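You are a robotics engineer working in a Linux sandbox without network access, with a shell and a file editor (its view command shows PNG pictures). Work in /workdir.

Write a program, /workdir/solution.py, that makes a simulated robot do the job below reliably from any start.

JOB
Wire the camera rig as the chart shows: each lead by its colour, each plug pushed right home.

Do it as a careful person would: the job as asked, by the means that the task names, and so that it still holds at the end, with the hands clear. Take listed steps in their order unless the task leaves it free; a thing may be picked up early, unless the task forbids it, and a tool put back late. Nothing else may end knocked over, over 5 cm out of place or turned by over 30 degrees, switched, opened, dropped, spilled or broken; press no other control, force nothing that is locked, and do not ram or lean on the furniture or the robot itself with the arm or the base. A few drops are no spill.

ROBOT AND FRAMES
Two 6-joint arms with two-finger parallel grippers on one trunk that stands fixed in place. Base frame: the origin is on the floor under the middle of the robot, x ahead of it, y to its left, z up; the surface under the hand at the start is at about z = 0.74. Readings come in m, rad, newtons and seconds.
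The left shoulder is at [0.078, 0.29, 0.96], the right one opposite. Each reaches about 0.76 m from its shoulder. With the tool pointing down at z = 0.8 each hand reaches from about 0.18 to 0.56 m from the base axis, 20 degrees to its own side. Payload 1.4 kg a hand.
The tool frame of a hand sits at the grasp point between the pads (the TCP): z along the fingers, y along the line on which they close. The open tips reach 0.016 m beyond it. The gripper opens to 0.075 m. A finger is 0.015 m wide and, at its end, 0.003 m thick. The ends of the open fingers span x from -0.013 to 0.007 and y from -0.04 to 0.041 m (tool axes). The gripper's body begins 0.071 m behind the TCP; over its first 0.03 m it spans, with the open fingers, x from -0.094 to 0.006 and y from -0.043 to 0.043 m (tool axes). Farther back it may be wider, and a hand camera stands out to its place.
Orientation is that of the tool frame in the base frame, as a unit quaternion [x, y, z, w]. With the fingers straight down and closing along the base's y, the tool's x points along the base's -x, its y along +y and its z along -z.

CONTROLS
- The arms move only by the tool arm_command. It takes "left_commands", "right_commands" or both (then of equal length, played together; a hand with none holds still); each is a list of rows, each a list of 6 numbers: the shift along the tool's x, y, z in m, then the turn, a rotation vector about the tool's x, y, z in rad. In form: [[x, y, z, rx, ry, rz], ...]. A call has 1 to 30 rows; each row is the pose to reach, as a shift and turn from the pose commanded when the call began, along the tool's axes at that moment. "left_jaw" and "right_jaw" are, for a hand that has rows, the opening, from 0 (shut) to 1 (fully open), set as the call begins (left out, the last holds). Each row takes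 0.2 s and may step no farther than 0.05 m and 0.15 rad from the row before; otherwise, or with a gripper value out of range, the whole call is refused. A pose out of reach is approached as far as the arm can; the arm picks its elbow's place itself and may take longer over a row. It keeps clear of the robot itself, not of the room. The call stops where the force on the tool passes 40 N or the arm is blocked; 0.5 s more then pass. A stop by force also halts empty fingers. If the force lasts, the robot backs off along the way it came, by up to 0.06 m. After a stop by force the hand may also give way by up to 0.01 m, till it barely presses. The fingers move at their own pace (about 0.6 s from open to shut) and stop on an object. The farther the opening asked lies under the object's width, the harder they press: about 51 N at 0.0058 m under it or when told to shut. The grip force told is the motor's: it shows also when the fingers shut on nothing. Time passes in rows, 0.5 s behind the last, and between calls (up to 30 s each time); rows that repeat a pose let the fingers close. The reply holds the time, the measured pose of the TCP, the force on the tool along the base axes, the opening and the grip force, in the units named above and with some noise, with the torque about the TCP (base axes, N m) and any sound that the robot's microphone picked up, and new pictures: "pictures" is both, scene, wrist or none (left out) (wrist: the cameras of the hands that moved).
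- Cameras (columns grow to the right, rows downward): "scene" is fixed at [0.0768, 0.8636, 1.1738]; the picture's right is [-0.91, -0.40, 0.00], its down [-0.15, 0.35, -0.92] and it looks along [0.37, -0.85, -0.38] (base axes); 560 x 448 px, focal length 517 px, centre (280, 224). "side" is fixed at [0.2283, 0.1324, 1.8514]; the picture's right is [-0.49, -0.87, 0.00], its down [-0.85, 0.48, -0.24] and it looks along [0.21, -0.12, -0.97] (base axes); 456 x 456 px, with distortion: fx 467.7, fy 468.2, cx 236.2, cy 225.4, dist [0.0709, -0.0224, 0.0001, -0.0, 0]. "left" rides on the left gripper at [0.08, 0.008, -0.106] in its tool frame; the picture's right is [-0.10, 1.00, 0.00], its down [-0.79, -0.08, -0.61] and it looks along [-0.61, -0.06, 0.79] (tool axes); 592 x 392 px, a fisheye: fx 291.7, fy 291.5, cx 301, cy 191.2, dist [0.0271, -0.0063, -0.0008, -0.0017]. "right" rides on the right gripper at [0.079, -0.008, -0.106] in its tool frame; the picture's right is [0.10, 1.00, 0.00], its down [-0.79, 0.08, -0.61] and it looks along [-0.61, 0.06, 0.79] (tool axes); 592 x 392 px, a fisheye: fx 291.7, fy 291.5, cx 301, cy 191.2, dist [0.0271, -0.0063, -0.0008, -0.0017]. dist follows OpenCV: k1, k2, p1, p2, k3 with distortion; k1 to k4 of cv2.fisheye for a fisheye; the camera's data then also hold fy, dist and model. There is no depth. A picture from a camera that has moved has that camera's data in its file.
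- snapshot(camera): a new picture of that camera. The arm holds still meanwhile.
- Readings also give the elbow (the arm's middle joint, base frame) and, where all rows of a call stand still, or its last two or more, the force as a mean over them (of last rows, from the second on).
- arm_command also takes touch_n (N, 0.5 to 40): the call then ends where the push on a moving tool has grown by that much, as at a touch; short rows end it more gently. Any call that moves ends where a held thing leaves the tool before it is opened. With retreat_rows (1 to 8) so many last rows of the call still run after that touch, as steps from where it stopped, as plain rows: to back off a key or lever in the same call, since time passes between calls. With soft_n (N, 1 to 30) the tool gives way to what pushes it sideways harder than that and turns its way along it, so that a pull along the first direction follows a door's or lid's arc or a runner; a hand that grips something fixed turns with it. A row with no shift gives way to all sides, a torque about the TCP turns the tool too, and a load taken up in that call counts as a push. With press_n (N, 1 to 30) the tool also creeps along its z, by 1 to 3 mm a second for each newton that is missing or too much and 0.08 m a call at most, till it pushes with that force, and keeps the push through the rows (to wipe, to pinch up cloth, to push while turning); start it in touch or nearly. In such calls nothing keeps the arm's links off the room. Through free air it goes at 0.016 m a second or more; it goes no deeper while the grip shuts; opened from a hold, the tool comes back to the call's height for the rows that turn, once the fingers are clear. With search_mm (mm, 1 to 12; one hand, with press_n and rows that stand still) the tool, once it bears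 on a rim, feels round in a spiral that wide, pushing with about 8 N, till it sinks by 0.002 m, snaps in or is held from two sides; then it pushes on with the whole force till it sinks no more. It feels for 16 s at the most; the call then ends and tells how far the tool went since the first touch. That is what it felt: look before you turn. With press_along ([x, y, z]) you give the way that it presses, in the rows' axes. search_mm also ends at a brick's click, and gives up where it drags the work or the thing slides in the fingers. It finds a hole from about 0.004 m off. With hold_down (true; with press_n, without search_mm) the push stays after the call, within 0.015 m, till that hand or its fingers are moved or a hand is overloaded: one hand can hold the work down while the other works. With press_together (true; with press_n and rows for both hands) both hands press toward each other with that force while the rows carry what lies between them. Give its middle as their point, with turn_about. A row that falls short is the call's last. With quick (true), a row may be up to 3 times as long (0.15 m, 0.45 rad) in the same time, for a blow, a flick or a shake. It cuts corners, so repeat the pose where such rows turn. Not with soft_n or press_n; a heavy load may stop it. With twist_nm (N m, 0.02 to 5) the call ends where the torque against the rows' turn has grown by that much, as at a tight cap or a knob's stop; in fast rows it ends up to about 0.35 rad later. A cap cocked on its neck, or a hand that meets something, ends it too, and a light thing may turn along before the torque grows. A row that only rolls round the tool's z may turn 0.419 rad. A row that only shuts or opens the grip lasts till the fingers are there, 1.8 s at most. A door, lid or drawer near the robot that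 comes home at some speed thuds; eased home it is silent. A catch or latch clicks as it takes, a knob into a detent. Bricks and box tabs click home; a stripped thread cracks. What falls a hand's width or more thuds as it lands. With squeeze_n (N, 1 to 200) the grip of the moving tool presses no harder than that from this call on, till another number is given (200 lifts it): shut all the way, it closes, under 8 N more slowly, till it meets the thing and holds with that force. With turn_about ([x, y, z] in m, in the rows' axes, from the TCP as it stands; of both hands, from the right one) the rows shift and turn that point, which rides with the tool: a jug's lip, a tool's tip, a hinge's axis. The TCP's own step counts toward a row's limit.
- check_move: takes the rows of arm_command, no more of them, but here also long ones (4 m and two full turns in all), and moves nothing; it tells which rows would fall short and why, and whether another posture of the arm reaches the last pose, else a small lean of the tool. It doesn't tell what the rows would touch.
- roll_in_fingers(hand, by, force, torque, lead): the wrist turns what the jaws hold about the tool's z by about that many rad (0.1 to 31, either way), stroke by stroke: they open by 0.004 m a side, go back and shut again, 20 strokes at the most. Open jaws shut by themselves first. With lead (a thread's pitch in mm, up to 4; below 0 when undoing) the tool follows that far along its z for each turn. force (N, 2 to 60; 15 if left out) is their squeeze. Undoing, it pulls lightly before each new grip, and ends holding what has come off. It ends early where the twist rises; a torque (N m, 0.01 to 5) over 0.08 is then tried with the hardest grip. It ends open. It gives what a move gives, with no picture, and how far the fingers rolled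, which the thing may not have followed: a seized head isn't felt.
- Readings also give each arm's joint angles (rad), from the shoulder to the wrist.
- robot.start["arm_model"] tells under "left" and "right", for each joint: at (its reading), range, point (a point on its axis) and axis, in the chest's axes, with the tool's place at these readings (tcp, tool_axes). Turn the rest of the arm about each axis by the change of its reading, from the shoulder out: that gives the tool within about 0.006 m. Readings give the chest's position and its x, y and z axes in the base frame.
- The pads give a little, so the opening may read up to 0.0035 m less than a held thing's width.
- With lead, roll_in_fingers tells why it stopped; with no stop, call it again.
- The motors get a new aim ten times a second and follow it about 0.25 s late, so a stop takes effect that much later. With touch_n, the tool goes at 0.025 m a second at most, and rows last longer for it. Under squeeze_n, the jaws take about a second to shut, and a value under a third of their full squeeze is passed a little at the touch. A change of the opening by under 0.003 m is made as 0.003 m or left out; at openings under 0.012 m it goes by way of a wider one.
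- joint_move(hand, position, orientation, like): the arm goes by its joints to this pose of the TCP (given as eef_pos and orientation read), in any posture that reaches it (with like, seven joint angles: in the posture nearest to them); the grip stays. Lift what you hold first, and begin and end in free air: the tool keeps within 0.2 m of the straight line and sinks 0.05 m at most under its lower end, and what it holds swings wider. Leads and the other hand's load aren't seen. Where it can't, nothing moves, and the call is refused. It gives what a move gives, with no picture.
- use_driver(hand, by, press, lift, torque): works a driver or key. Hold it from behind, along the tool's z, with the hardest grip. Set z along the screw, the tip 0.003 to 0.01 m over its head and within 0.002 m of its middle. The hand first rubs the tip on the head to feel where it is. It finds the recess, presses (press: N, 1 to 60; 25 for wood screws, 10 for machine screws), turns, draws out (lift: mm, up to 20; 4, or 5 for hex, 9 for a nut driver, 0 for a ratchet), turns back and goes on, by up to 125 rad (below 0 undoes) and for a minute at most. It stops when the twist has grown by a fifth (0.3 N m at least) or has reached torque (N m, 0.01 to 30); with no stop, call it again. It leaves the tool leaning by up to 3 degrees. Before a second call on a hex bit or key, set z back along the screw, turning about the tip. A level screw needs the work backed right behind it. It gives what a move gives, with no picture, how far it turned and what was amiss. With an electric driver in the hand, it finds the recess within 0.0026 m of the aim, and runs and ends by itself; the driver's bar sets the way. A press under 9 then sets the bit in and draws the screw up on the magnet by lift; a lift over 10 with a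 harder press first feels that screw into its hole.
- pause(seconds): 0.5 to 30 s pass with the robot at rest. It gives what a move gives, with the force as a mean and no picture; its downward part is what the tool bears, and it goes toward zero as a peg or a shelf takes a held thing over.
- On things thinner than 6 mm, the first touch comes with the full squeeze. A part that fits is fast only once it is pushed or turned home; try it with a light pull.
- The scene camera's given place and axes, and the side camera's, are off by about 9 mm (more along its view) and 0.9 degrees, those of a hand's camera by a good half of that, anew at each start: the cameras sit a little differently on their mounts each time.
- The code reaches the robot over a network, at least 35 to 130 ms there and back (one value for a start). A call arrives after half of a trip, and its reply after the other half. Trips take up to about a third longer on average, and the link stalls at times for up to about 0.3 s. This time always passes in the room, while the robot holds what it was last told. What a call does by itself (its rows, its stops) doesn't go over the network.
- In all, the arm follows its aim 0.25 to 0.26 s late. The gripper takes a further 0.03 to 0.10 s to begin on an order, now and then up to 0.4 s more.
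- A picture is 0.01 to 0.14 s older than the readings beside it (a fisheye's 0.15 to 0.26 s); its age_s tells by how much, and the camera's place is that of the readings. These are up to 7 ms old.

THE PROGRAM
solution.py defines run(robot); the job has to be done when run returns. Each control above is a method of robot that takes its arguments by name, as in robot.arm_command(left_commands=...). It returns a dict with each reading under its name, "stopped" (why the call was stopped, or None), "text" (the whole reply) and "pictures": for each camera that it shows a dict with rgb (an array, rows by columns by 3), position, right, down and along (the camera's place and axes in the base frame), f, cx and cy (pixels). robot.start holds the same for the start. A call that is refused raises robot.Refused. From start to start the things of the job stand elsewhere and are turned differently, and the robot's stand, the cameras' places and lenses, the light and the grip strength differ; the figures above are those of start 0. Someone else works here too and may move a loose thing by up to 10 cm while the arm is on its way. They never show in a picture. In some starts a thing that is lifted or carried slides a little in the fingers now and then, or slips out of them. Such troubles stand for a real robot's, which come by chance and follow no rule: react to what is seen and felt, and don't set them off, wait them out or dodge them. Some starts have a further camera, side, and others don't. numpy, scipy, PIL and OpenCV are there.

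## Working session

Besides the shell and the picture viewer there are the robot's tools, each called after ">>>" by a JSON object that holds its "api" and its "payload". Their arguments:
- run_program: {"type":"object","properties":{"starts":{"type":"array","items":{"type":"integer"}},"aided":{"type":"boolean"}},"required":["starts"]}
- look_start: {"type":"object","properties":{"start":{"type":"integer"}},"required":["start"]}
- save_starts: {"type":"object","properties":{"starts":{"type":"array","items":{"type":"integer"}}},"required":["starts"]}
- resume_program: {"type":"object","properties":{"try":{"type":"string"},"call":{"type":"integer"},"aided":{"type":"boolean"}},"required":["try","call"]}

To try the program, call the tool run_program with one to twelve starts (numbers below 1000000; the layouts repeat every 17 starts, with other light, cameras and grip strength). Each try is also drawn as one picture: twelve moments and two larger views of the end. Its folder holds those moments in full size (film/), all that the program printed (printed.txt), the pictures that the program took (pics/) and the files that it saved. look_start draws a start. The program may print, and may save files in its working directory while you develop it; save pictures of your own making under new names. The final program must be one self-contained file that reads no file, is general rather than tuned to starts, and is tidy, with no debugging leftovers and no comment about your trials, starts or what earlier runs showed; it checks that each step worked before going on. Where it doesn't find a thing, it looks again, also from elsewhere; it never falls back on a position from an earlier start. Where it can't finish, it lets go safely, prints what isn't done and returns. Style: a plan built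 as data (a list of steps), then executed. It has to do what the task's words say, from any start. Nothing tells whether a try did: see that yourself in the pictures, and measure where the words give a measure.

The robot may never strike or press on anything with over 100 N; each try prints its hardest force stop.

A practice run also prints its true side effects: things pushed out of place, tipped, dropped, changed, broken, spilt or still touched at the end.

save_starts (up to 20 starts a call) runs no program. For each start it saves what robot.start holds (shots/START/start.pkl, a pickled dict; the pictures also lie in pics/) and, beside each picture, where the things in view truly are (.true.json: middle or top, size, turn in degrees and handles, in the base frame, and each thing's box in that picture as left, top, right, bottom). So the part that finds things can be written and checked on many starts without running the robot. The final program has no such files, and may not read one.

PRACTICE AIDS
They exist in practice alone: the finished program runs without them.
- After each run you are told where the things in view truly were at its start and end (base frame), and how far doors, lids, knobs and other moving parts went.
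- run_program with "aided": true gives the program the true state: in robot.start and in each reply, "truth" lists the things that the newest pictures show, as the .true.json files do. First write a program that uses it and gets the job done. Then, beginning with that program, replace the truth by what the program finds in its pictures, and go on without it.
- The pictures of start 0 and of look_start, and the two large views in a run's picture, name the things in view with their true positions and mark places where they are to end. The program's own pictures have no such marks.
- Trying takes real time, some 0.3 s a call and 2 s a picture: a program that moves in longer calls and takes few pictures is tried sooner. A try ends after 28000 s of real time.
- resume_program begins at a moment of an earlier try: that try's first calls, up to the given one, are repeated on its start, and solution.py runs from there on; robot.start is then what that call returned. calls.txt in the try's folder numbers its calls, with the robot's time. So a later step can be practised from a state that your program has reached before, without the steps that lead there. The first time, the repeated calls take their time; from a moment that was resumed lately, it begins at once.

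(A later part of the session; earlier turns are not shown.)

View /workdir/v/a.png

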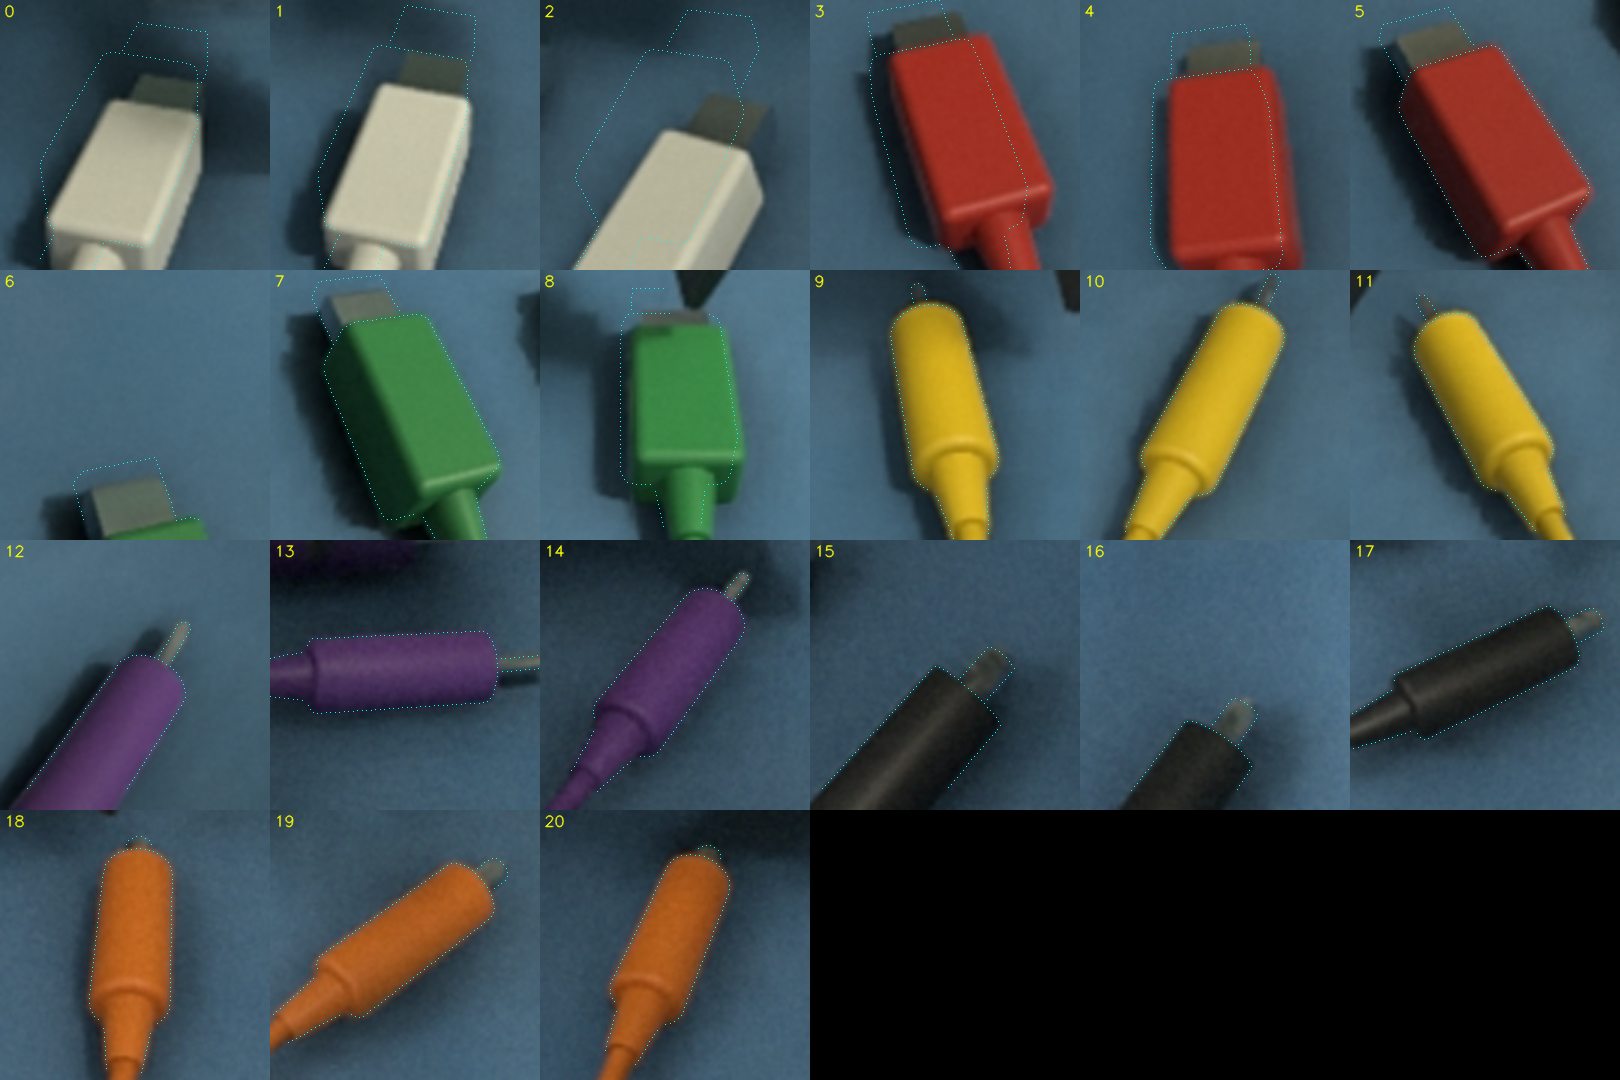

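```bash
cd /workdir; ls -la; wc -l *.py; cat base.py geo.py kin.py mont.py
```

```text
total 161308
drwxr-xr-x  8 agent agent     4096 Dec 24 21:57 .
drwxr-xr-x 22 root  root      4096 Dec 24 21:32 ..
drwxr-xr-x  2 agent agent     4096 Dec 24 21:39 __pycache__
-rw-r--r--  1 agent agent    73329 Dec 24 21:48 an1.pkl
-rw-r--r--  1 agent agent     1173 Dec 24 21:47 an1.py
-rw-r--r--  1 agent agent     1292 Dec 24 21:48 an2.py
-rw-r--r--  1 agent agent     1924 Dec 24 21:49 an3.py
-rw-r--r--  1 agent agent      680 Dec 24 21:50 an4.py
-rw-r--r--  1 agent agent 41200349 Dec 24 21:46 ba1.pkl
-rw-r--r--  1 agent agent      974 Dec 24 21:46 ba1.py
-rw-r--r--  1 agent agent 41125470 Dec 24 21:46 ba2.pkl
-rw-r--r--  1 agent agent     1789 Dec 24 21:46 ba2.py
-rw-r--r--  1 agent agent 51263197 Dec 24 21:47 ba3.pkl
-rw-r--r--  1 agent agent     2557 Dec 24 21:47 ba3.py
-rw-r--r--  1 agent agent     1687 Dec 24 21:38 base.py
-rw-r--r--  1 agent agent     3277 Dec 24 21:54 fing.pkl
-rw-r--r--  1 agent agent     4082 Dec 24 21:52 fing.py
-rw-r--r--  1 agent agent     1724 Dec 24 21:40 geo.py
-rw-r--r--  1 agent agent     1138 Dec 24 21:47 kin.py
-rw-r--r--  1 agent agent      756 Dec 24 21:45 m0.py
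-rw-r--r--  1 agent agent     2641 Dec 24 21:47 m1.pkl
-rw-r--r--  1 agent agent      843 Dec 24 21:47 m2.py
-rw-r--r--  1 agent agent      619 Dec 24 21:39 mont.py
-rw-r--r--  1 agent agent     3697 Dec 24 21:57 pba.py
drwxr-xr-x  2 agent agent     4096 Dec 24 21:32 pics
-rw-r--r--  1 agent agent     3001 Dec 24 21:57 plugm.py
-rw-r--r--  1 agent agent     4904 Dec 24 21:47 rigm.py
drwxr-xr-x  5 agent agent     4096 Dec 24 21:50 runs
drwxr-xr-x 19 agent agent     4096 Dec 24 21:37 shots
-rw-r--r--  1 agent agent     1296 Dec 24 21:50 solution.py
drwxr-xr-x  3 agent agent     4096 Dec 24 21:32 start0
-rw-r--r--  1 agent agent 31381132 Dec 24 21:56 trk4.pkl
-rw-r--r--  1 agent agent     1168 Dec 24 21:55 trk4.py
drwxr-xr-x  2 agent agent     4096 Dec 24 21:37 v
   25 an1.py
   26 an2.py
   45 an3.py
   15 an4.py
   24 ba1.py
   35 ba2.py
   56 ba3.py
   35 base.py
   80 fing.py
   37 geo.py
   23 kin.py
    9 m0.py
    8 m2.py
   11 mont.py
   59 pba.py
   52 plugm.py
   93 rigm.py
   24 solution.py
   25 trk4.py
  682 total
import numpy as np, pickle, time, os
from scipy.spatial.transform import Rotation as Rot
DOWN = np.diag([-1.0, 1.0, -1.0])
def pose_R(yaw, tilt, roll=0.0):
    return Rot.from_euler('ZXY', [yaw, roll, -tilt]).as_matrix() @ DOWN
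class Arm:
    def __init__(s, robot, name, log):
        s.robot, s.name, s.log = robot, name, log
        s.read(robot.start)
        s.cp, s.cR = s.p.copy(), s.R.copy()
    def read(s, r):
        s.last = r
        s.p = np.array(r[s.name+'_eef_pos']); s.R = Rot.from_quat(r[s.name+'_orientation']).as_matrix()
    def go(s, p, R, jaw=None, step=0.04, hold=1, pics=None, **kw):
        p=np.array(p,float)
        d = s.cR.T@(p-s.cp); w = Rot.from_matrix(s.cR.T@R).as_rotvec()
        n = max(1, int(np.ceil(max(np.linalg.norm(d)/step, np.linalg.norm(w)/0.13))))
        rows = [[*(d*(i+1)/n), *(w*(i+1)/n)] for i in range(n)] 
        rows += [rows[-1]]*hold
        a = {s.name+'_commands': [[float(x) for x in r] for r in rows], **kw}
        if jaw is not None: a[s.name+'_jaw']=jaw
        if pics: a['pictures']=pics
        t=time.time()
        r = s.robot.arm_command(**a)
        s.cp, s.cR = p, R
        s.read(r)
        print(s.name,'cmd',np.round(p,4),'err mm',np.round((s.p-p)*1000,1),'deg',np.round(np.degrees(Rot.from_matrix(s.R@R.T).as_rotvec()),2),'F',r[s.name+'_contact_force'],'w',r[s.name+'_gripper_width'],r['stopped'],'t',r['t'],'real %.1f'%(time.time()-t))
        s.log.append((s.name,p,R,r))
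        return r
    def snap(s, cam=None):
        t=time.time()
        r=s.robot.snapshot(camera=cam or s.name)
        print('snap real %.1f'%(time.time()-t), r.get('t'))
        s.log.append(('snap',s.cp,s.cR,r))
        return r
import numpy as np, cv2, pickle
from scipy.spatial.transform import Rotation as Rot
class Cam:
    def __init__(s, pic, p=None, R=None):
        s.pic=pic; s.rgb=pic['rgb']
        s.p=np.array(pic['position'],float) if p is None else p
        if R is None:
            R=np.array([pic['right'],pic['down'],pic['along']],float).T
            u,_,vt=np.linalg.svd(R); R=u@vt
        s.R=R
        s.f=np.array([pic['f'],pic.get('fy',pic['f'])]); s.c=np.array([pic['cx'],pic['cy']])
        s.k=np.array(pic.get('dist',[0,0,0,0,0]),float); s.fish=pic.get('model')=='fisheye'
    def at(s,p,R): return Cam(s.pic,p,R)
    def pix(s,q):
        r=np.hypot(q[...,0],q[...,1])+1e-12
        if s.fish:
            t=np.arctan2(r,q[...,2]); t2=t*t
            d=t*(1+t2*(s.k[0]+t2*(s.k[1]+t2*(s.k[2]+t2*s.k[3]))))
        else:
            t=r/np.maximum(q[...,2],1e-6); t2=t*t
            d=t*(1+t2*(s.k[0]+t2*s.k[1]))
        return q[...,:2]*(d/r)[...,None]*s.f+s.c
    def project(s,P): return s.pix((np.asarray(P)-s.p)@s.R)
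    def dirs(s,uv):
        m=(np.asarray(uv,float)-s.c)/s.f; d=np.hypot(m[...,0],m[...,1])+1e-12
        t=d.copy()
        for _ in range(6):
            t2=t*t
            t=d/((1+t2*(s.k[0]+t2*(s.k[1]+t2*(s.k[2]+t2*s.k[3])))) if s.fish else (1+t2*(s.k[0]+t2*s.k[1])))
        if not s.fish: t=np.arctan(t)
        return np.concatenate([m*(np.sin(t)/d)[...,None],np.cos(t)[...,None]],-1)
    def ray(s,uv): return s.dirs(uv)@s.R.T
    def on_z(s,uv,z):
        d=s.ray(uv); return s.p+d*((z-s.p[2])/d[...,2])[...,None]
    def sample(s,P,img=None,interp=cv2.INTER_CUBIC):
        uv=s.project(P).astype(np.float32)
        return cv2.remap(s.rgb if img is None else img,uv[...,0],uv[...,1],interp)
import numpy as np
from scipy.spatial.transform import Rotation as Rot
class Kin:
    def __init__(s,start,name):
        m=start['arm_model'][name]; s.J=[0,1,3,4,5,6]
        s.q0=np.array(m['at'])[s.J]; s.pt=np.array(m['point'])[s.J]+start['chest position']; s.ax=np.array(m['axis'])[s.J]
        s.ax/=np.linalg.norm(s.ax,axis=1)[:,None]
        s.tcp=np.array(m['tcp'])+start['chest position']; s.R0=Rot.from_matrix(np.array(m['tool_axes']).T).as_matrix()
        s.lim=np.array(m['range'])[s.J]
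    def fk(s,q):
        R=np.eye(3); t=np.zeros(3); pts=[];axs=[]
        for a,p,d in zip(s.ax,s.pt,q-s.q0):
            pts.append(R@p+t); axs.append(R@a)
            r=Rot.from_rotvec(a*d).as_matrix(); t=t+R@(p-r@p); R=R@r
        p=R@s.tcp+t; axs=np.array(axs)
        return p,R@s.R0,np.vstack([np.cross(axs,p-np.array(pts)).T,axs.T])
    def ik(s,p,R,q):
        q=np.array(q,float)
        for _ in range(20):
            a,B,J=s.fk(q); e=np.r_[p-a,Rot.from_matrix(R@B.T).as_rotvec()]
            if abs(e).max()<1e-6: break
            d=np.linalg.solve(J.T@J+1e-6*np.eye(6),J.T@e); q+=d*min(1,0.4/abs(d).max())
        return q
import sys, cv2, numpy as np, pickle
def mont(ims, cols, path, labels=None, scale=1):
    h=max(i.shape[0] for i in ims); w=max(i.shape[1] for i in ims)
    rows=(len(ims)+cols-1)//cols
    o=np.zeros((rows*h,cols*w,3),np.uint8)
    for k,i in enumerate(ims):
        i=np.ascontiguousarray(i).copy()
        cv2.putText(i,str(labels[k] if labels else k),(4,16),0,0.5,(255,255,0),1,cv2.LINE_AA)
        o[k//cols*h:k//cols*h+i.shape[0],k%cols*w:k%cols*w+i.shape[1]]=i
    if scale!=1: o=cv2.resize(o,None,fx=scale,fy=scale,interpolation=cv2.INTER_CUBIC if scale>1 else cv2.INTER_AREA)
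    cv2.imwrite(path,o[:,:,::-1])
```

```bash
cd /workdir; cat rigm.py m2.py fing.py plugm.py pba.py an3.py; cat solution.py
```

```text
import numpy as np, cv2
from scipy.spatial.transform import Rotation as Rot
ADV=dict(zip("ABCDEGIKLMNOPRSTUWY ",(722,722,722,722,667,778,278,722,611,833,722,778,667,722,667,611,722,944,667,278)))
LB=dict(zip("ABCDEGIKLMNOPRSTUWY",(25,67,41,67,67,41,67,67,67,67,67,41,67,67,29,11,60,0,17)))
RB=dict(zip("ABCDEGIKLMNOPRSTUWY",(25,44,24,42,38,57,67,10,30,67,67,41,33,20,36,11,62,0,17)))
KERN={" A":-37,"AT":-74,"TA":-74,"LY":-92}
def lettering(text):
    strip=np.zeros((69,100*len(text)),np.float32); x=0
    for i,ch in enumerate(text):
        if ch!=' ':
            g=np.zeros((160,200),np.uint8)
            cv2.putText(g,ch,(30,120),cv2.FONT_HERSHEY_SIMPLEX,3.0,255,14,cv2.LINE_AA)
            a,b,w,h=cv2.boundingRect(g)
            l,r=round((x+LB[ch])/10),round((x+ADV[ch]-RB[ch])/10)
            strip[:,l:r]=np.maximum(strip[:,l:r],cv2.resize(g[b:b+h,a:a+w],(r-l,69),interpolation=cv2.INTER_AREA)/255)
        x+=ADV[ch]+KERN.get(text[i:i+2],0)
    c=np.flatnonzero(strip.any(0))
    return strip[:,c[0]:c[-1]+1]
RES=0.5
Y0,Z0=440.0,50.0
SHAPE=(int(90/RES),int(880/RES))
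HOLE={'lan':(13.3,9.5),'usb':(13.5,6.0),'jack':(4.8,),'dc':(6.8,)}
def draw(labels,sockets):
    S=4; big=np.zeros((SHAPE[0]*S,SHAPE[1]*S),np.float32); k=S/RES
    patches=[]
    def px(y,z): return (Y0-y)*k+(S-1)/2,(Z0-z)*k+(S-1)/2
    for li,(text,y,z,w,h,sign) in enumerate(labels):
        g=lettering(text); cx,cy=px(y,z); sx=w*k/g.shape[1]; sy=h*k/g.shape[0]
        M=np.array([[sx,0,cx-sx*(g.shape[1]-1)/2],[0,sy,cy-sy*(g.shape[0]-1)/2]])
        big+=sign*cv2.warpAffine(g,M,big.shape[::-1])
        n=max(1,round(w/13))
        for j in range(n):
            patches.append((y+w*(0.5-(j+0.5)/n),z,w/n/2+1.5,h/2+2.0,'L',li))
    for si,(kind,y,z) in enumerate(sockets):
        cx,cy=px(y,z); d=HOLE[kind]
        x0,x1,y0,y1=int(cx-80),int(cx+80),int(cy-60),int(cy+60)
        X,Y=np.meshgrid(np.arange(x0,x1)-cx,np.arange(y0,y1)-cy)
        if len(d)==1: m=np.clip(d[0]*k/2-np.hypot(X,Y)+.5,0,1)
        else: m=np.clip(d[0]*k/2-abs(X)+.5,0,1)*np.clip(d[1]*k/2-abs(Y)+.5,0,1)
        big[y0:y1,x0:x1]-=m
        patches.append((y,z,d[0]/2+3.5,d[-1]/2+3.5,'S',si))
    return cv2.resize(big,SHAPE[::-1],interpolation=cv2.INTER_AREA),patches
GY,GZ=np.meshgrid(Y0-np.arange(SHAPE[1])*RES,Z0-np.arange(SHAPE[0])*RES)
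GRID=np.stack([0*GY,GY,GZ],-1).astype(np.float32)/1000
def rectify(cam,img):
    uv=cam.project(GRID).astype(np.float32)
    return cv2.remap(img,uv[...,0],uv[...,1],cv2.INTER_CUBIC),uv
def peak(r):
    _,v,_,(x,y)=cv2.minMaxLoc(r)
    if not(0<x<r.shape[1]-1 and 0<y<r.shape[0]-1): return None
    n=r[y-1:y+2,x-1:x+2].astype(float)
    g=np.array([n[1,2]-n[1,0],n[2,1]-n[0,1]])/2; c=(n[2,2]+n[0,0]-n[0,2]-n[2,0])/4
    H=np.array([[n[1,2]+n[1,0]-2*v,c],[c,n[2,1]+n[0,1]-2*v]])
    if np.linalg.det(H)<=0: return None
    d=np.clip(-np.linalg.solve(H,g),-1,1)
    return x+d[0],y+d[1],v
def match(cam,gray,tex,patches,reach,thr=0.6):
    rect,uv=rectify(cam,gray); out=[]; r=int(reach/RES)
    for i,(y,z,hw,hh,*_) in enumerate(patches):
        cx,cy,a,b=round((Y0-y)/RES),round((Z0-z)/RES),int(hw/RES),int(hh/RES)
        u=uv[cy,cx]
        if not(12<u[0]<580 and 10<u[1]<382): continue
        sy=np.linalg.norm(uv[cy,cx+1]-u); sz=np.linalg.norm(uv[cy+1,cx]-u)
        if min(sy,sz)<0.55*RES: continue
        t=cv2.GaussianBlur(tex[cy-b-8:cy+b+9,cx-a-8:cx+a+9],(0,0),0.8/sy,sigmaY=0.8/sz)[8:-8,8:-8]
        if cy-b-r<0 or cx-a-r<0: continue
        w=rect[cy-b-r:cy+b+r+1,cx-a-r:cx+a+r+1]
        pk=peak(cv2.matchTemplate(w,t,cv2.TM_CCOEFF_NORMED))
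        if pk and pk[2]>thr:
            out.append((i,y-(pk[0]-r)*RES,z-(pk[1]-r)*RES,pk[2]))
    if not out: return np.zeros(0,int),np.zeros((0,2)),np.zeros(0)
    o=np.array(out)
    return o[:,0].astype(int),cam.project(np.c_[0*o[:,0],o[:,1:3]]/1000),o[:,3]
def solve(cam,P,uv,w,prior=None,sig=(0.05,0.2),scale=0.3):
    p0,R0=(cam.p,cam.R) if prior is None else prior
    x=np.r_[cam.p-p0,Rot.from_matrix(cam.R@R0.T).as_rotvec()]
    S=np.repeat(1/np.array(sig),3)
    def res(x): return cam.pix((P-p0-x[:3])@(Rot.from_rotvec(x[3:]).as_matrix()@R0))-uv
    for it in range(14):
        e=res(x); J=np.stack([(res(x+d)-e)/1e-6 for d in np.eye(6)*1e-6],-1)
        s=max(scale,8*0.6**it)
        ww=w/(1+(e**2).sum(1)/(2*s)**2)**2/scale**2
        H=np.einsum('n,nik,nil->kl',ww,J,J)+np.diag(S**2)
        x=x-np.linalg.solve(H,np.einsum('n,nik,ni->k',ww,J,e)+S**2*x)
    return cam.at(p0+x[:3],Rot.from_rotvec(x[3:]).as_matrix()@R0),np.linalg.norm(res(x),axis=1),np.linalg.inv(H)
def track(cam,tex,patches,reaches=(8,3,2)):
    gray=cv2.cvtColor(cam.rgb,cv2.COLOR_RGB2GRAY).astype(np.float32)
    PP=np.array([(0,p[0],p[1]) for p in patches])/1000
    for reach in reaches:
        i,uv,q=match(cam,gray,tex,patches,reach)
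        if len(i)<5: return None
        cam,e,cov=solve(cam,PP[i],uv,((q-0.5)/0.4)**2)
    return cam,i,uv,q,e,cov
import numpy as np, pickle
ys=np.array([386.5,296.5,246.5,196.5,122.5,80.5,17.5,-24.5,-96.5,-141.5,-186.5,-262.5,-310.5,-386.5])
kinds='lan lan usb usb usb jack usb jack jack jack dc dc dc dc'.split()
sockets=[(k,y,0.0) for k,y in zip(kinds,ys)]
names=['LAN','LAN','CAM A','CAM B','DATA','SYNC','DATA','SYNC','SYNC A','SYNC B','POWER','TRIGGER','LAMP','POWER']
ws=[18,18,28.45,28.45,23.5,24.2,23.5,24.2,32.8,32.8,32.7,34.7,25.4,32.7]
labels=[(n,y+0.1,13.0,w,5.5 if n=='TRIGGER' else 6.7,1 if 4<=i<8 else -1) for i,(n,y,w) in enumerate(zip(names,ys,ws))]
labels+=[('NETWORK',ys[0],23.7,53.2,7.8,-1),('RECORDER',ys[2],27.8,81.5,10.5,-1),('CAMERA A',ys[4:6].mean(),27.9,69.2,9.7,1),('CAMERA B',ys[6:8].mean(),27.9,68.6,9.7,1),('TRIGGER',ys[9]+.3,27.8,65.2,10.5,-1),('SUPPLY',ys[11:13].mean(),27.8,55.5,10.5,-1),('LAMP',ys[13],27.9,40.8,10.7,-1)]
from geo import *
from scipy.ndimage import gaussian_filter1d
from scipy.optimize import least_squares
from mont import mont
np.set_printoptions(suppress=True,linewidth=200,precision=2)
def nominal(side):
    s=1 if side=='left' else -1
    R=np.array([[-0.0965*s,0.995,0.001],[-0.7875,-0.077*s,-0.6115],[-0.6085,-0.060*s,0.791]]).T
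    u,_,vt=np.linalg.svd(R)
    return np.array([0.0795,0.0078*s,-0.107]),u@vt
def edges(img,uv,n,reach):
    t=np.arange(-reach-2,reach+2.01,0.25); tang=n[:,::-1]*[1,-1]
    prof=0
    for k in (-1,0,1):
        g=(uv[:,None]+t[None,:,None]*n[:,None]+k*tang[:,None]).astype(np.float32)
        prof=prof+cv2.remap(img,g[...,0],g[...,1],cv2.INTER_CUBIC)/3
    d=gaussian_filter1d(prof,2.5,axis=1,order=1)*4
    i=d[:,8:-8].argmax(1)+8; r=np.arange(len(uv))
    a,b,c=d[r,i-1],d[r,i],d[r,i+1]
    off=t[i]+0.25*np.clip(0.5*(a-c)/np.minimum(a+c-2*b,-1e-6),-1,1)
    return off,np.where((i>8)&(i<len(t)-9),b,0)
def outline(V,w):
    # V: C,B,A,D,E,F,G
    P=[];T=[]
    for s in (1,-1):
        W=(V+[0,w/2,0])*[1,s,1]
        for (a,b),k in zip(zip(W[:-1],W[1:]),(8,8,1,3,4,8)):
            for f in (np.arange(k)+1)/(k+1):
                P.append(a+(b-a)*f); T.append((b-a)/np.linalg.norm(b-a)*s)
    return np.array(P),np.array(T)
V0=np.array([[6,26,-45],[6,9,-8],[6,2.5,16],[6,0,16],[-6,0,16],[-15,0,-2],[-45,0,-30]])/1000
def measure(c,V,w,reach):
    P,T=outline(V,w); uv=c.project(P); t=c.project(P+1e-4*T)-uv; t/=np.linalg.norm(t,axis=1)[:,None]
    n=t[:,::-1]*[-1,1]
    off,st=edges(c.rgb[...,2].astype(np.float32),uv,n,reach)
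    return uv+off[:,None]*n,n,st
def fit(c,V,w,rot=0.008):
    p0,R0=c.p,c.R; x=np.zeros(6)
    for reach in (16,10,5,3,2):
        m,n,st=measure(c,V,w,reach); P,_=outline(V,w); ok=st>3
        f=lambda x:np.r_[((c.at(p0+x[:3],Rot.from_rotvec(x[3:]).as_matrix()@R0).project(P)-m)*n).sum(1)[ok]/0.2,x[:3]/0.005,x[3:]/rot]
        r=least_squares(f,x,loss='cauchy',f_scale=max(1.5,reach/2),x_scale=0.001); x=r.x
        c=c.at(p0+x[:3],Rot.from_rotvec(x[3:]).as_matrix()@R0)
    return c,x,r.fun[:-6]*0.2
if __name__=='__main__':
    st,log=pickle.load(open('runs/004_start0/log.pkl','rb'))
    D=[(n,n,r['pictures'][n],r[n+'_gripper_width']) for n,p,R,r in log if r.get('pictures')][:10]
    for s in range(1,17):
        d=pickle.load(open(f'shots/{s}/start.pkl','rb'))
        for n in ('left','right'): D.append((n+str(s),n,d['pictures'][n],0.075))
    V=V0.copy(); X={}
    for key,n,pic,w in D:
        if key not in X: X[key]=fit(Cam(pic,*nominal(n)),V,w)[1]
    keys=list(X)
    def cam(n,pic,x):
        p,R=nominal(n); return Cam(pic,p+x[:3],Rot.from_rotvec(x[3:]).as_matrix()@R)
    for reach in (6,4,3,2,2):
        M=[measure(cam(n,pic,X[key]),V,w,reach) for key,n,pic,w in D]
        def f(z):
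            V=V0+z[:21].reshape(7,3); e=[]
            for (key,n,pic,w),(m,nn,s_) in zip(D,M):
                k=keys.index(key); e.append(((cam(n,pic,z[21+6*k:27+6*k]).project(outline(V,w)[0])-m)*nn).sum(1)[s_>4]/0.2)
            return np.concatenate(e)
        z=np.r_[(V-V0).ravel(),np.ravel([X[k] for k in keys])]
        pv=np.full((7,3),0.003); pv[3:,1]=0.0003; pv[:4,0]=0.001
        S=1/np.r_[pv.ravel(),np.tile([.003]*3+[.005]*3,len(keys))]
        for it in range(3):
            e=f(z); J=np.stack([(f(z+d)-e)/1e-6 for d in np.eye(len(z))*1e-6],1); w=1/(1+(e/reach)**2)**2
            z=z-np.linalg.solve(J.T@(w[:,None]*J)+np.diag(S**2),J.T@(w*e)+S**2*z)
        V=V0+z[:21].reshape(7,3); X={k:z[21+6*i:27+6*i] for i,k in enumerate(keys)}
        print(np.median(abs(e))*.2,(abs(e)<2).mean())
    print(V*1000)
    A=np.array([X[k] for k in keys])*([1000]*3+[57.3]*3); print(A[:6],A.mean(0),A.std(0))
    pickle.dump((V,X),open('fing.pkl','wb'))
    ims=[]
    for key,n,pic,w in [D[i] for i in (0,4,5,12,17,22)]:
        c=cam(n,pic,X[key]); im=cv2.resize(c.rgb,None,fx=3,fy=3,interpolation=cv2.INTER_CUBIC)
        for u in c.project(outline(V,w)[0])*3+1: cv2.circle(im,(round(u[0]),round(u[1])),1,(255,0,0),-1)
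        ims.append(np.rot90(im[400:850,450:1400],2))
    mont(ims,2,'v/a.png')
from geo import *
from scipy.ndimage import gaussian_filter1d
import itertools
# body length, width, height, fillet, boot length, boot d0, boot d1, nose length, nose w, nose h
DIM={'lan':[30,17,14,1.5,13,9,6,13,11.7,8],'usb':[28,17,12,1.5,12,9,6,12,12,4.5],'jack':[30,13,13,1,13,9,6,14,3.5,3.5],'dc':[30,13,13,1,13,9,6,9.5,5.5,5.5]}
KIND=dict(white='lan',red='usb',green='usb',yellow='jack',purple='jack',black='dc',orange='dc')
AXIS=dict(white=(1,0,0),red=(1,-1,0),green=(-.5,1,-.6),yellow=(.5,.5,-.8),purple=(.6,-1,.45),black=(0,-.3,-.5),orange=(.9,0,-.6))
def ring(x,d,n=28):
    a=np.arange(n)*2*np.pi/n
    return np.c_[np.full(n,x),d/2*np.cos(a),d/2*np.sin(a)]
def parts(kind,dim):
    L,W,H,r,B,d0,d1,N,nw,nh=dim
    sg=np.array(list(itertools.product((-1,1),repeat=3)))
    if kind in('lan','usb'):
        dirs=np.array([v for v in itertools.product((0,1),repeat=3) if any(v)],float); dirs/=np.linalg.norm(dirs,axis=1)[:,None]
        body=(sg[:,None]*(np.array([L,W,H])/2-r+r*dirs)[None]).reshape(-1,3)-[L/2,0,0]
        nose=sg*np.array([N,nw,nh])/2+[N/2,0,0]
    else:
        body=np.vstack([ring(x,d) for x,d in ((0,W-2*r),(-.3*r,W-.6*r),(-r,W),(r-L,W),(.3*r-L,W-.6*r),(-L,W-2*r))])
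        nose=np.vstack([ring(0,nw,16),ring(N,nw,16)])
    boot=np.vstack([ring(-L,d0),ring(-L-B,d1)])
    return [body/1000,boot/1000,nose/1000]
def contour(cam,pts,p,R,step=1.5):
    """returns part index, i, j, f, uv, normal"""
    hulls=[]
    for P in pts:
        uv=cam.project(P@R.T+p); h=cv2.convexHull(uv.astype(np.float32),returnPoints=False)[:,0]
        a=uv[h]; d=np.roll(a,-1,0)-a; l=np.linalg.norm(d,axis=1)+1e-9; n=d[:,::-1]*[1,-1]/l[:,None]
        if ((a-a.mean(0))*n).sum()<0: n=-n
        hulls.append((h,a,d,l,n))
    out=[]; base=np.r_[0,np.cumsum([len(P) for P in pts])]
    for k,(h,a,d,l,n) in enumerate(hulls):
        c=np.r_[0,np.cumsum(l)]; s=np.arange(step/2,c[-1],step); e=np.searchsorted(c,s)-1; f=(s-c[e])/l[e]
        uv=a[e]+f[:,None]*d[e]; keep=np.ones(len(s),bool)
        for m,(_,a2,_,_,n2) in enumerate(hulls):
            if m!=k and not(k==0 and m==2): keep&=((uv[:,None]-a2)*n2).sum(2).max(1)>1.0
        if k==1: keep&=(pts[1][h[e],0]!=pts[1][np.roll(h,-1)[e],0])
        out.append(np.c_[np.full(len(s),k),base[k]+h[e],base[k]+np.roll(h,-1)[e],f,uv,n[e]][keep])
    o=np.vstack(out)
    return o[:,0].astype(int),o[:,1].astype(int),o[:,2].astype(int),o[:,3],o[:,4:6],o[:,6:8]
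def edges(img,uv,n,reach,both=False):
    t=np.arange(-reach-2,reach+2.01,0.25); tang=n[:,::-1]*[1,-1]
    prof=0
    for k in (-.7,0,.7):
        g=(uv[:,None]+t[None,:,None]*n[:,None]+k*tang[:,None]).astype(np.float32)
        prof=prof+cv2.remap(img,g[...,0],g[...,1],cv2.INTER_CUBIC)/3
    d=-gaussian_filter1d(prof,2.0,axis=1,order=1)*4
    if both: d=np.linalg.norm(d,axis=2)
    i=d[:,8:-8].argmax(1)+8; r=np.arange(len(uv))
    a,b,c=d[r,i-1],d[r,i],d[r,i+1]
    off=t[i]+0.25*np.clip(0.5*(a-c)/np.minimum(a+c-2*b,-1e-6),-1,1)
    return off,np.where((i>8)&(i<len(t)-9),b,0)
from plugm import *
import fing
from mont import mont
np.set_printoptions(suppress=True,linewidth=200,precision=2)
D=pickle.load(open('trk4.pkl','rb')); V,XM=pickle.load(open('fing.pkl','rb'))
D=[d for d in D if np.sqrt(d[3][4,4])<0.0155 and d[1].p[2]<0.13]
init=[('white',50,60,-18),('white',98,68,-18),('red',200,93,10),('red',246,87,10),('green',310,146,-8),('green',357,155,-11),('yellow',471,56,0),('yellow',519,58,0),('purple',565,77,-18),('purple',610,98,-24),('black',724,128,-15),('black',771,145,-15),('orange',822,68,-5),('orange',871,72,-5)]
PL=[]
for c,u,v,a in init:
    a=np.radians(a); PL.append([-v/1000+0.012*np.cos(a),.5-u/1000+0.012*np.sin(a),-.031,a])
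PL=np.array(PL); kinds=list(DIM); dims=np.array([DIM[k] for k in kinds],float); dims0=dims.copy()
def gmask(n,c,w):
    p,R=fing.nominal(n); x=XM[n]; ct=c.at(p+x[:3],Rot.from_rotvec(x[3:]).as_matrix()@R)
    m=np.zeros(c.rgb.shape[:2],np.uint8)
    for s in (1,-1):
        W=(np.vstack([V,[[-.09,0,-.07],[.006,.03,-.08]]])+[0,w/2,0])*[1,s,1]
        cv2.fillPoly(m,[ct.project(W).round().astype(np.int32)],1)
    m[300:]=1; m[:3]=1; m[:,:25]=1; m[:,-25:]=1
    return cv2.dilate(m,np.ones((7,7)))
GM=[gmask(n,c,w) for n,c,w,_ in D]
CX=np.zeros((len(D),6))
def camk(k,x): c=D[k][1]; return c.at(c.p+x[:3],Rot.from_rotvec(x[3:]).as_matrix()@c.R)
Rz=lambda a:Rot.from_rotvec([0,0,a]).as_matrix()
N=56+40+6*len(D)
for it,reach in enumerate((8,8,6,5,4,3,3,2,2,1.5,1.5,1.5)):
    H=np.zeros((N,N)); g=np.zeros(N); es=[]; show=[]
    for k in range(len(D)):
        c=camk(k,CX[k]); rgb=c.rgb.astype(np.float32)
        for j,(col,*_) in enumerate(init):
            ki=kinds.index(KIND[col]); dist=np.linalg.norm(PL[j,:3]-c.p)
            if dist>0.22: continue
            pts=parts(KIND[col],dims[ki]); pk,a,b,f,uv,n=contour(c,pts,PL[j,:3],Rz(PL[j,3]))
            ok=(uv>0).all(1)&(uv<[591,391]).all(1); ok[ok]=GM[k][uv[ok,1].astype(int),uv[ok,0].astype(int)]==0
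            if it<5: ok&=pk<2
            if ok.sum()<40: continue
            pk,a,b,f,uv,n=[v[ok] for v in (pk,a,b,f,uv,n)]
            off,st=edges(rgb@np.float32(AXIS[col]),uv,n,reach)
            o2,s2=edges(rgb,uv,n,reach,True); off=np.where(pk==2,o2,off); st=np.where(pk==2,s2,st)
            def F(z):
                P=np.vstack(parts(KIND[col],z[4:14])); P=P[a]*(1-f[:,None])+P[b]*f[:,None]
                return (camk(k,z[14:]).project(P@Rz(z[3]).T+z[:3])*n).sum(1)
            z=np.r_[PL[j],dims[ki],CX[k]]; f0=F(z); J=np.stack([(F(z+d)-f0)/1e-6 for d in np.eye(20)*1e-6],1)
            w=np.clip((st-3)/8,0,1)/(1+(off/max(.35,reach/3))**2)**2/0.5**2
            idx=np.r_[4*j:4*j+4,56+10*ki:66+10*ki,96+6*k:102+6*k]
            H[np.ix_(idx,idx)]+=J.T@(w[:,None]*J); g[idx]-=J.T@(w*off); es.append(abs(off[st>4]))
            show.append((dist,j,k,uv))
        I=np.linalg.inv(D[k][3])*4; sl=slice(96+6*k,102+6*k); H[sl,sl]+=I; g[sl]+=I@CX[k]
    pw=1/(0.01 if it<4 else 1.5)**2
    H[56:96,56:96]+=np.eye(40)*pw; g[56:96]+=pw*(dims-dims0).ravel(); H[:56,:56]+=np.eye(56)*1e3
    dx=-np.linalg.solve(H,g); PL+=dx[:56].reshape(-1,4); dims+=dx[56:96].reshape(4,10); CX+=dx[96:].reshape(-1,6)
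    print(it,np.median(np.concatenate(es)))
print(dims); print(np.c_[PL[:,:3]*1000,np.degrees(PL[:,3])]); print(CX.mean(0)*1000,CX.std(0)*1000)
ims=[]
for j in range(0,14,2):
    for dist,j_,k,uv in sorted([s for s in show if s[1] in (j,j+1)],key=lambda s:s[0])[:3]:
        x0,y0=(uv.mean(0)-45).astype(int).clip(0); im=cv2.resize(D[k][1].rgb[y0:y0+90,x0:x0+90],None,fx=3,fy=3,interpolation=cv2.INTER_CUBIC)
        for u in (uv-[x0,y0])*3+1: cv2.circle(im,(round(u[0]),round(u[1])),0,(0,255,255),-1)
        ims.append(np.rot90(im,2))
mont(ims,6,'v/a.png')
from geo import *
from rigm import *
from m2 import *
from kin import Kin
from base import pose_R
import time
np.set_printoptions(suppress=True,linewidth=200,precision=2)
tex,patches=draw(labels,sockets)
import rigm
def coarse(c):
    gray=cv2.cvtColor(c.rgb,cv2.COLOR_RGB2GRAY).astype(np.float32)
    t=cv2.GaussianBlur(tex,(0,0),2.4)[::3,::3]
    cands=[]
    ys_=np.arange(.65,-.65,-.0015); zs=np.arange(.87,.70,-.0015)
    for x in np.arange(.47,.66,.015):
        P=np.stack(np.broadcast_arrays(x,ys_[None],zs[:,None]),-1)
        rect=c.sample(P,gray)
        for text,y,z,w,h,sg in labels[14:]:
            cx=round((Y0-y)/1.5); a=int((w/2+5)/1.5)
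            r=cv2.matchTemplate(rect,t[9:39,max(0,cx-a):cx+a+1],cv2.TM_CCOEFF_NORMED)
            _,v,_,(u,w_)=cv2.minMaxLoc(r)
            cands.append((v,text,x,ys_[u+a]-y/1000,zs[w_]-(Z0-9*1.5)/1000))
    return sorted(cands,reverse=True)
for s in range(17):
    d=pickle.load(open(f'shots/{s}/start.pkl','rb'))
    for n in ('left','right'):
        c=Cam(d['pictures'][n]); t0=time.time()
        cs=coarse(c); best=None
        for v,text,*o in cs[:5]:
            t=track(c.at(c.p-o,c.R),tex,patches,(6,6,3,2))
            if t and (best is None or (t[4]<0.5).sum()>(best[4]<0.5).sum()): best=t
        if best:
            dR=c.R@best[0].R.T
            print(s,n,cs[0][:2],np.array(cs[0][2:]),(best[4]<.5).sum(),len(best[4]),np.median(best[4]).round(2),np.degrees(Rot.from_matrix(dR).as_rotvec()),(c.p-dR@best[0].p)*1000,round(time.time()-t0,1))
        else: print(s,n,cs[0])
K=Kin(d,'left')
for tilt in (15,20,25,30,35,40):
    o=[]
    for y in (0.45,0.3,0.1,0.05,0,-0.05):
        q=K.q0
        for x in np.arange(0.4,0.8,0.005):
            q=K.ik(np.array([x,y,0.785]),pose_R(0,np.radians(tilt)),q)
            if np.linalg.norm(K.fk(q)[0]-[x,y,0.785])>1e-3 or q[2]>2.6 or q[1]>2.0: break
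        o.append(round(x,3))
    print(tilt,np.array(o)*1000,q)
import sys; sys.path.insert(0,'/workdir')
from base import *
def run(robot):
    log=[]
    L=Arm(robot,'left',log); Rr=Arm(robot,'right',log)
    d=np.radians
    for A,s in ((L,1),(Rr,-1)):
        A.go([0.33,0.345*s,0.9],pose_R(0,d(0)))
        for j in (1,0.75,0.5,0.25,0.1):
            A.go([0.33,0.345 if s>0 else -0.42,0.80],pose_R(0,d(0)),jaw=j,pics='wrist',hold=6)
        A.go([0.36,0.3*s,0.86],pose_R(0,d(15)),jaw=1)
    # side view of the left fingers from the right camera
    L.go([0.42,0.06,0.80],pose_R(0,d(25)),jaw=0.2)
    Rr.go([0.40,-0.10,0.84],pose_R(d(60),d(15)))
    Rr.go([0.40,-0.08,0.80],pose_R(d(70),d(25)),pics='both',hold=2)
    Rr.go([0.40,-0.07,0.79],pose_R(d(60),d(35)),pics='both',hold=2)
    Rr.go([0.36,-0.3,0.86],pose_R(0,d(15)))
    for A,pl in ((L,[(0.471,0.445),(0.445,0.27),(0.385,0.16),(0.484,0.027)]),(Rr,[(0.45,-0.095),(0.40,-0.24),(0.48,-0.33)])):
        for x,y in pl:
            for yaw,tilt,dx in ((-40,15,0.0),(0,25,0.005),(40,15,0.0),(0,0,0.0)):
                if x+dx>0.47 and yaw: dx-=0.015
                A.go([x+dx-0.02*(tilt==0),y,0.785],pose_R(d(yaw),d(tilt)),jaw=1 if yaw==0 else 0.8,pics='wrist',hold=2)
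        A.go([0.36,0.3*(1 if A is L else -1),0.86],pose_R(0,d(15)),jaw=1)
    pickle.dump((robot.start,log),open('log.pkl','wb'))
```

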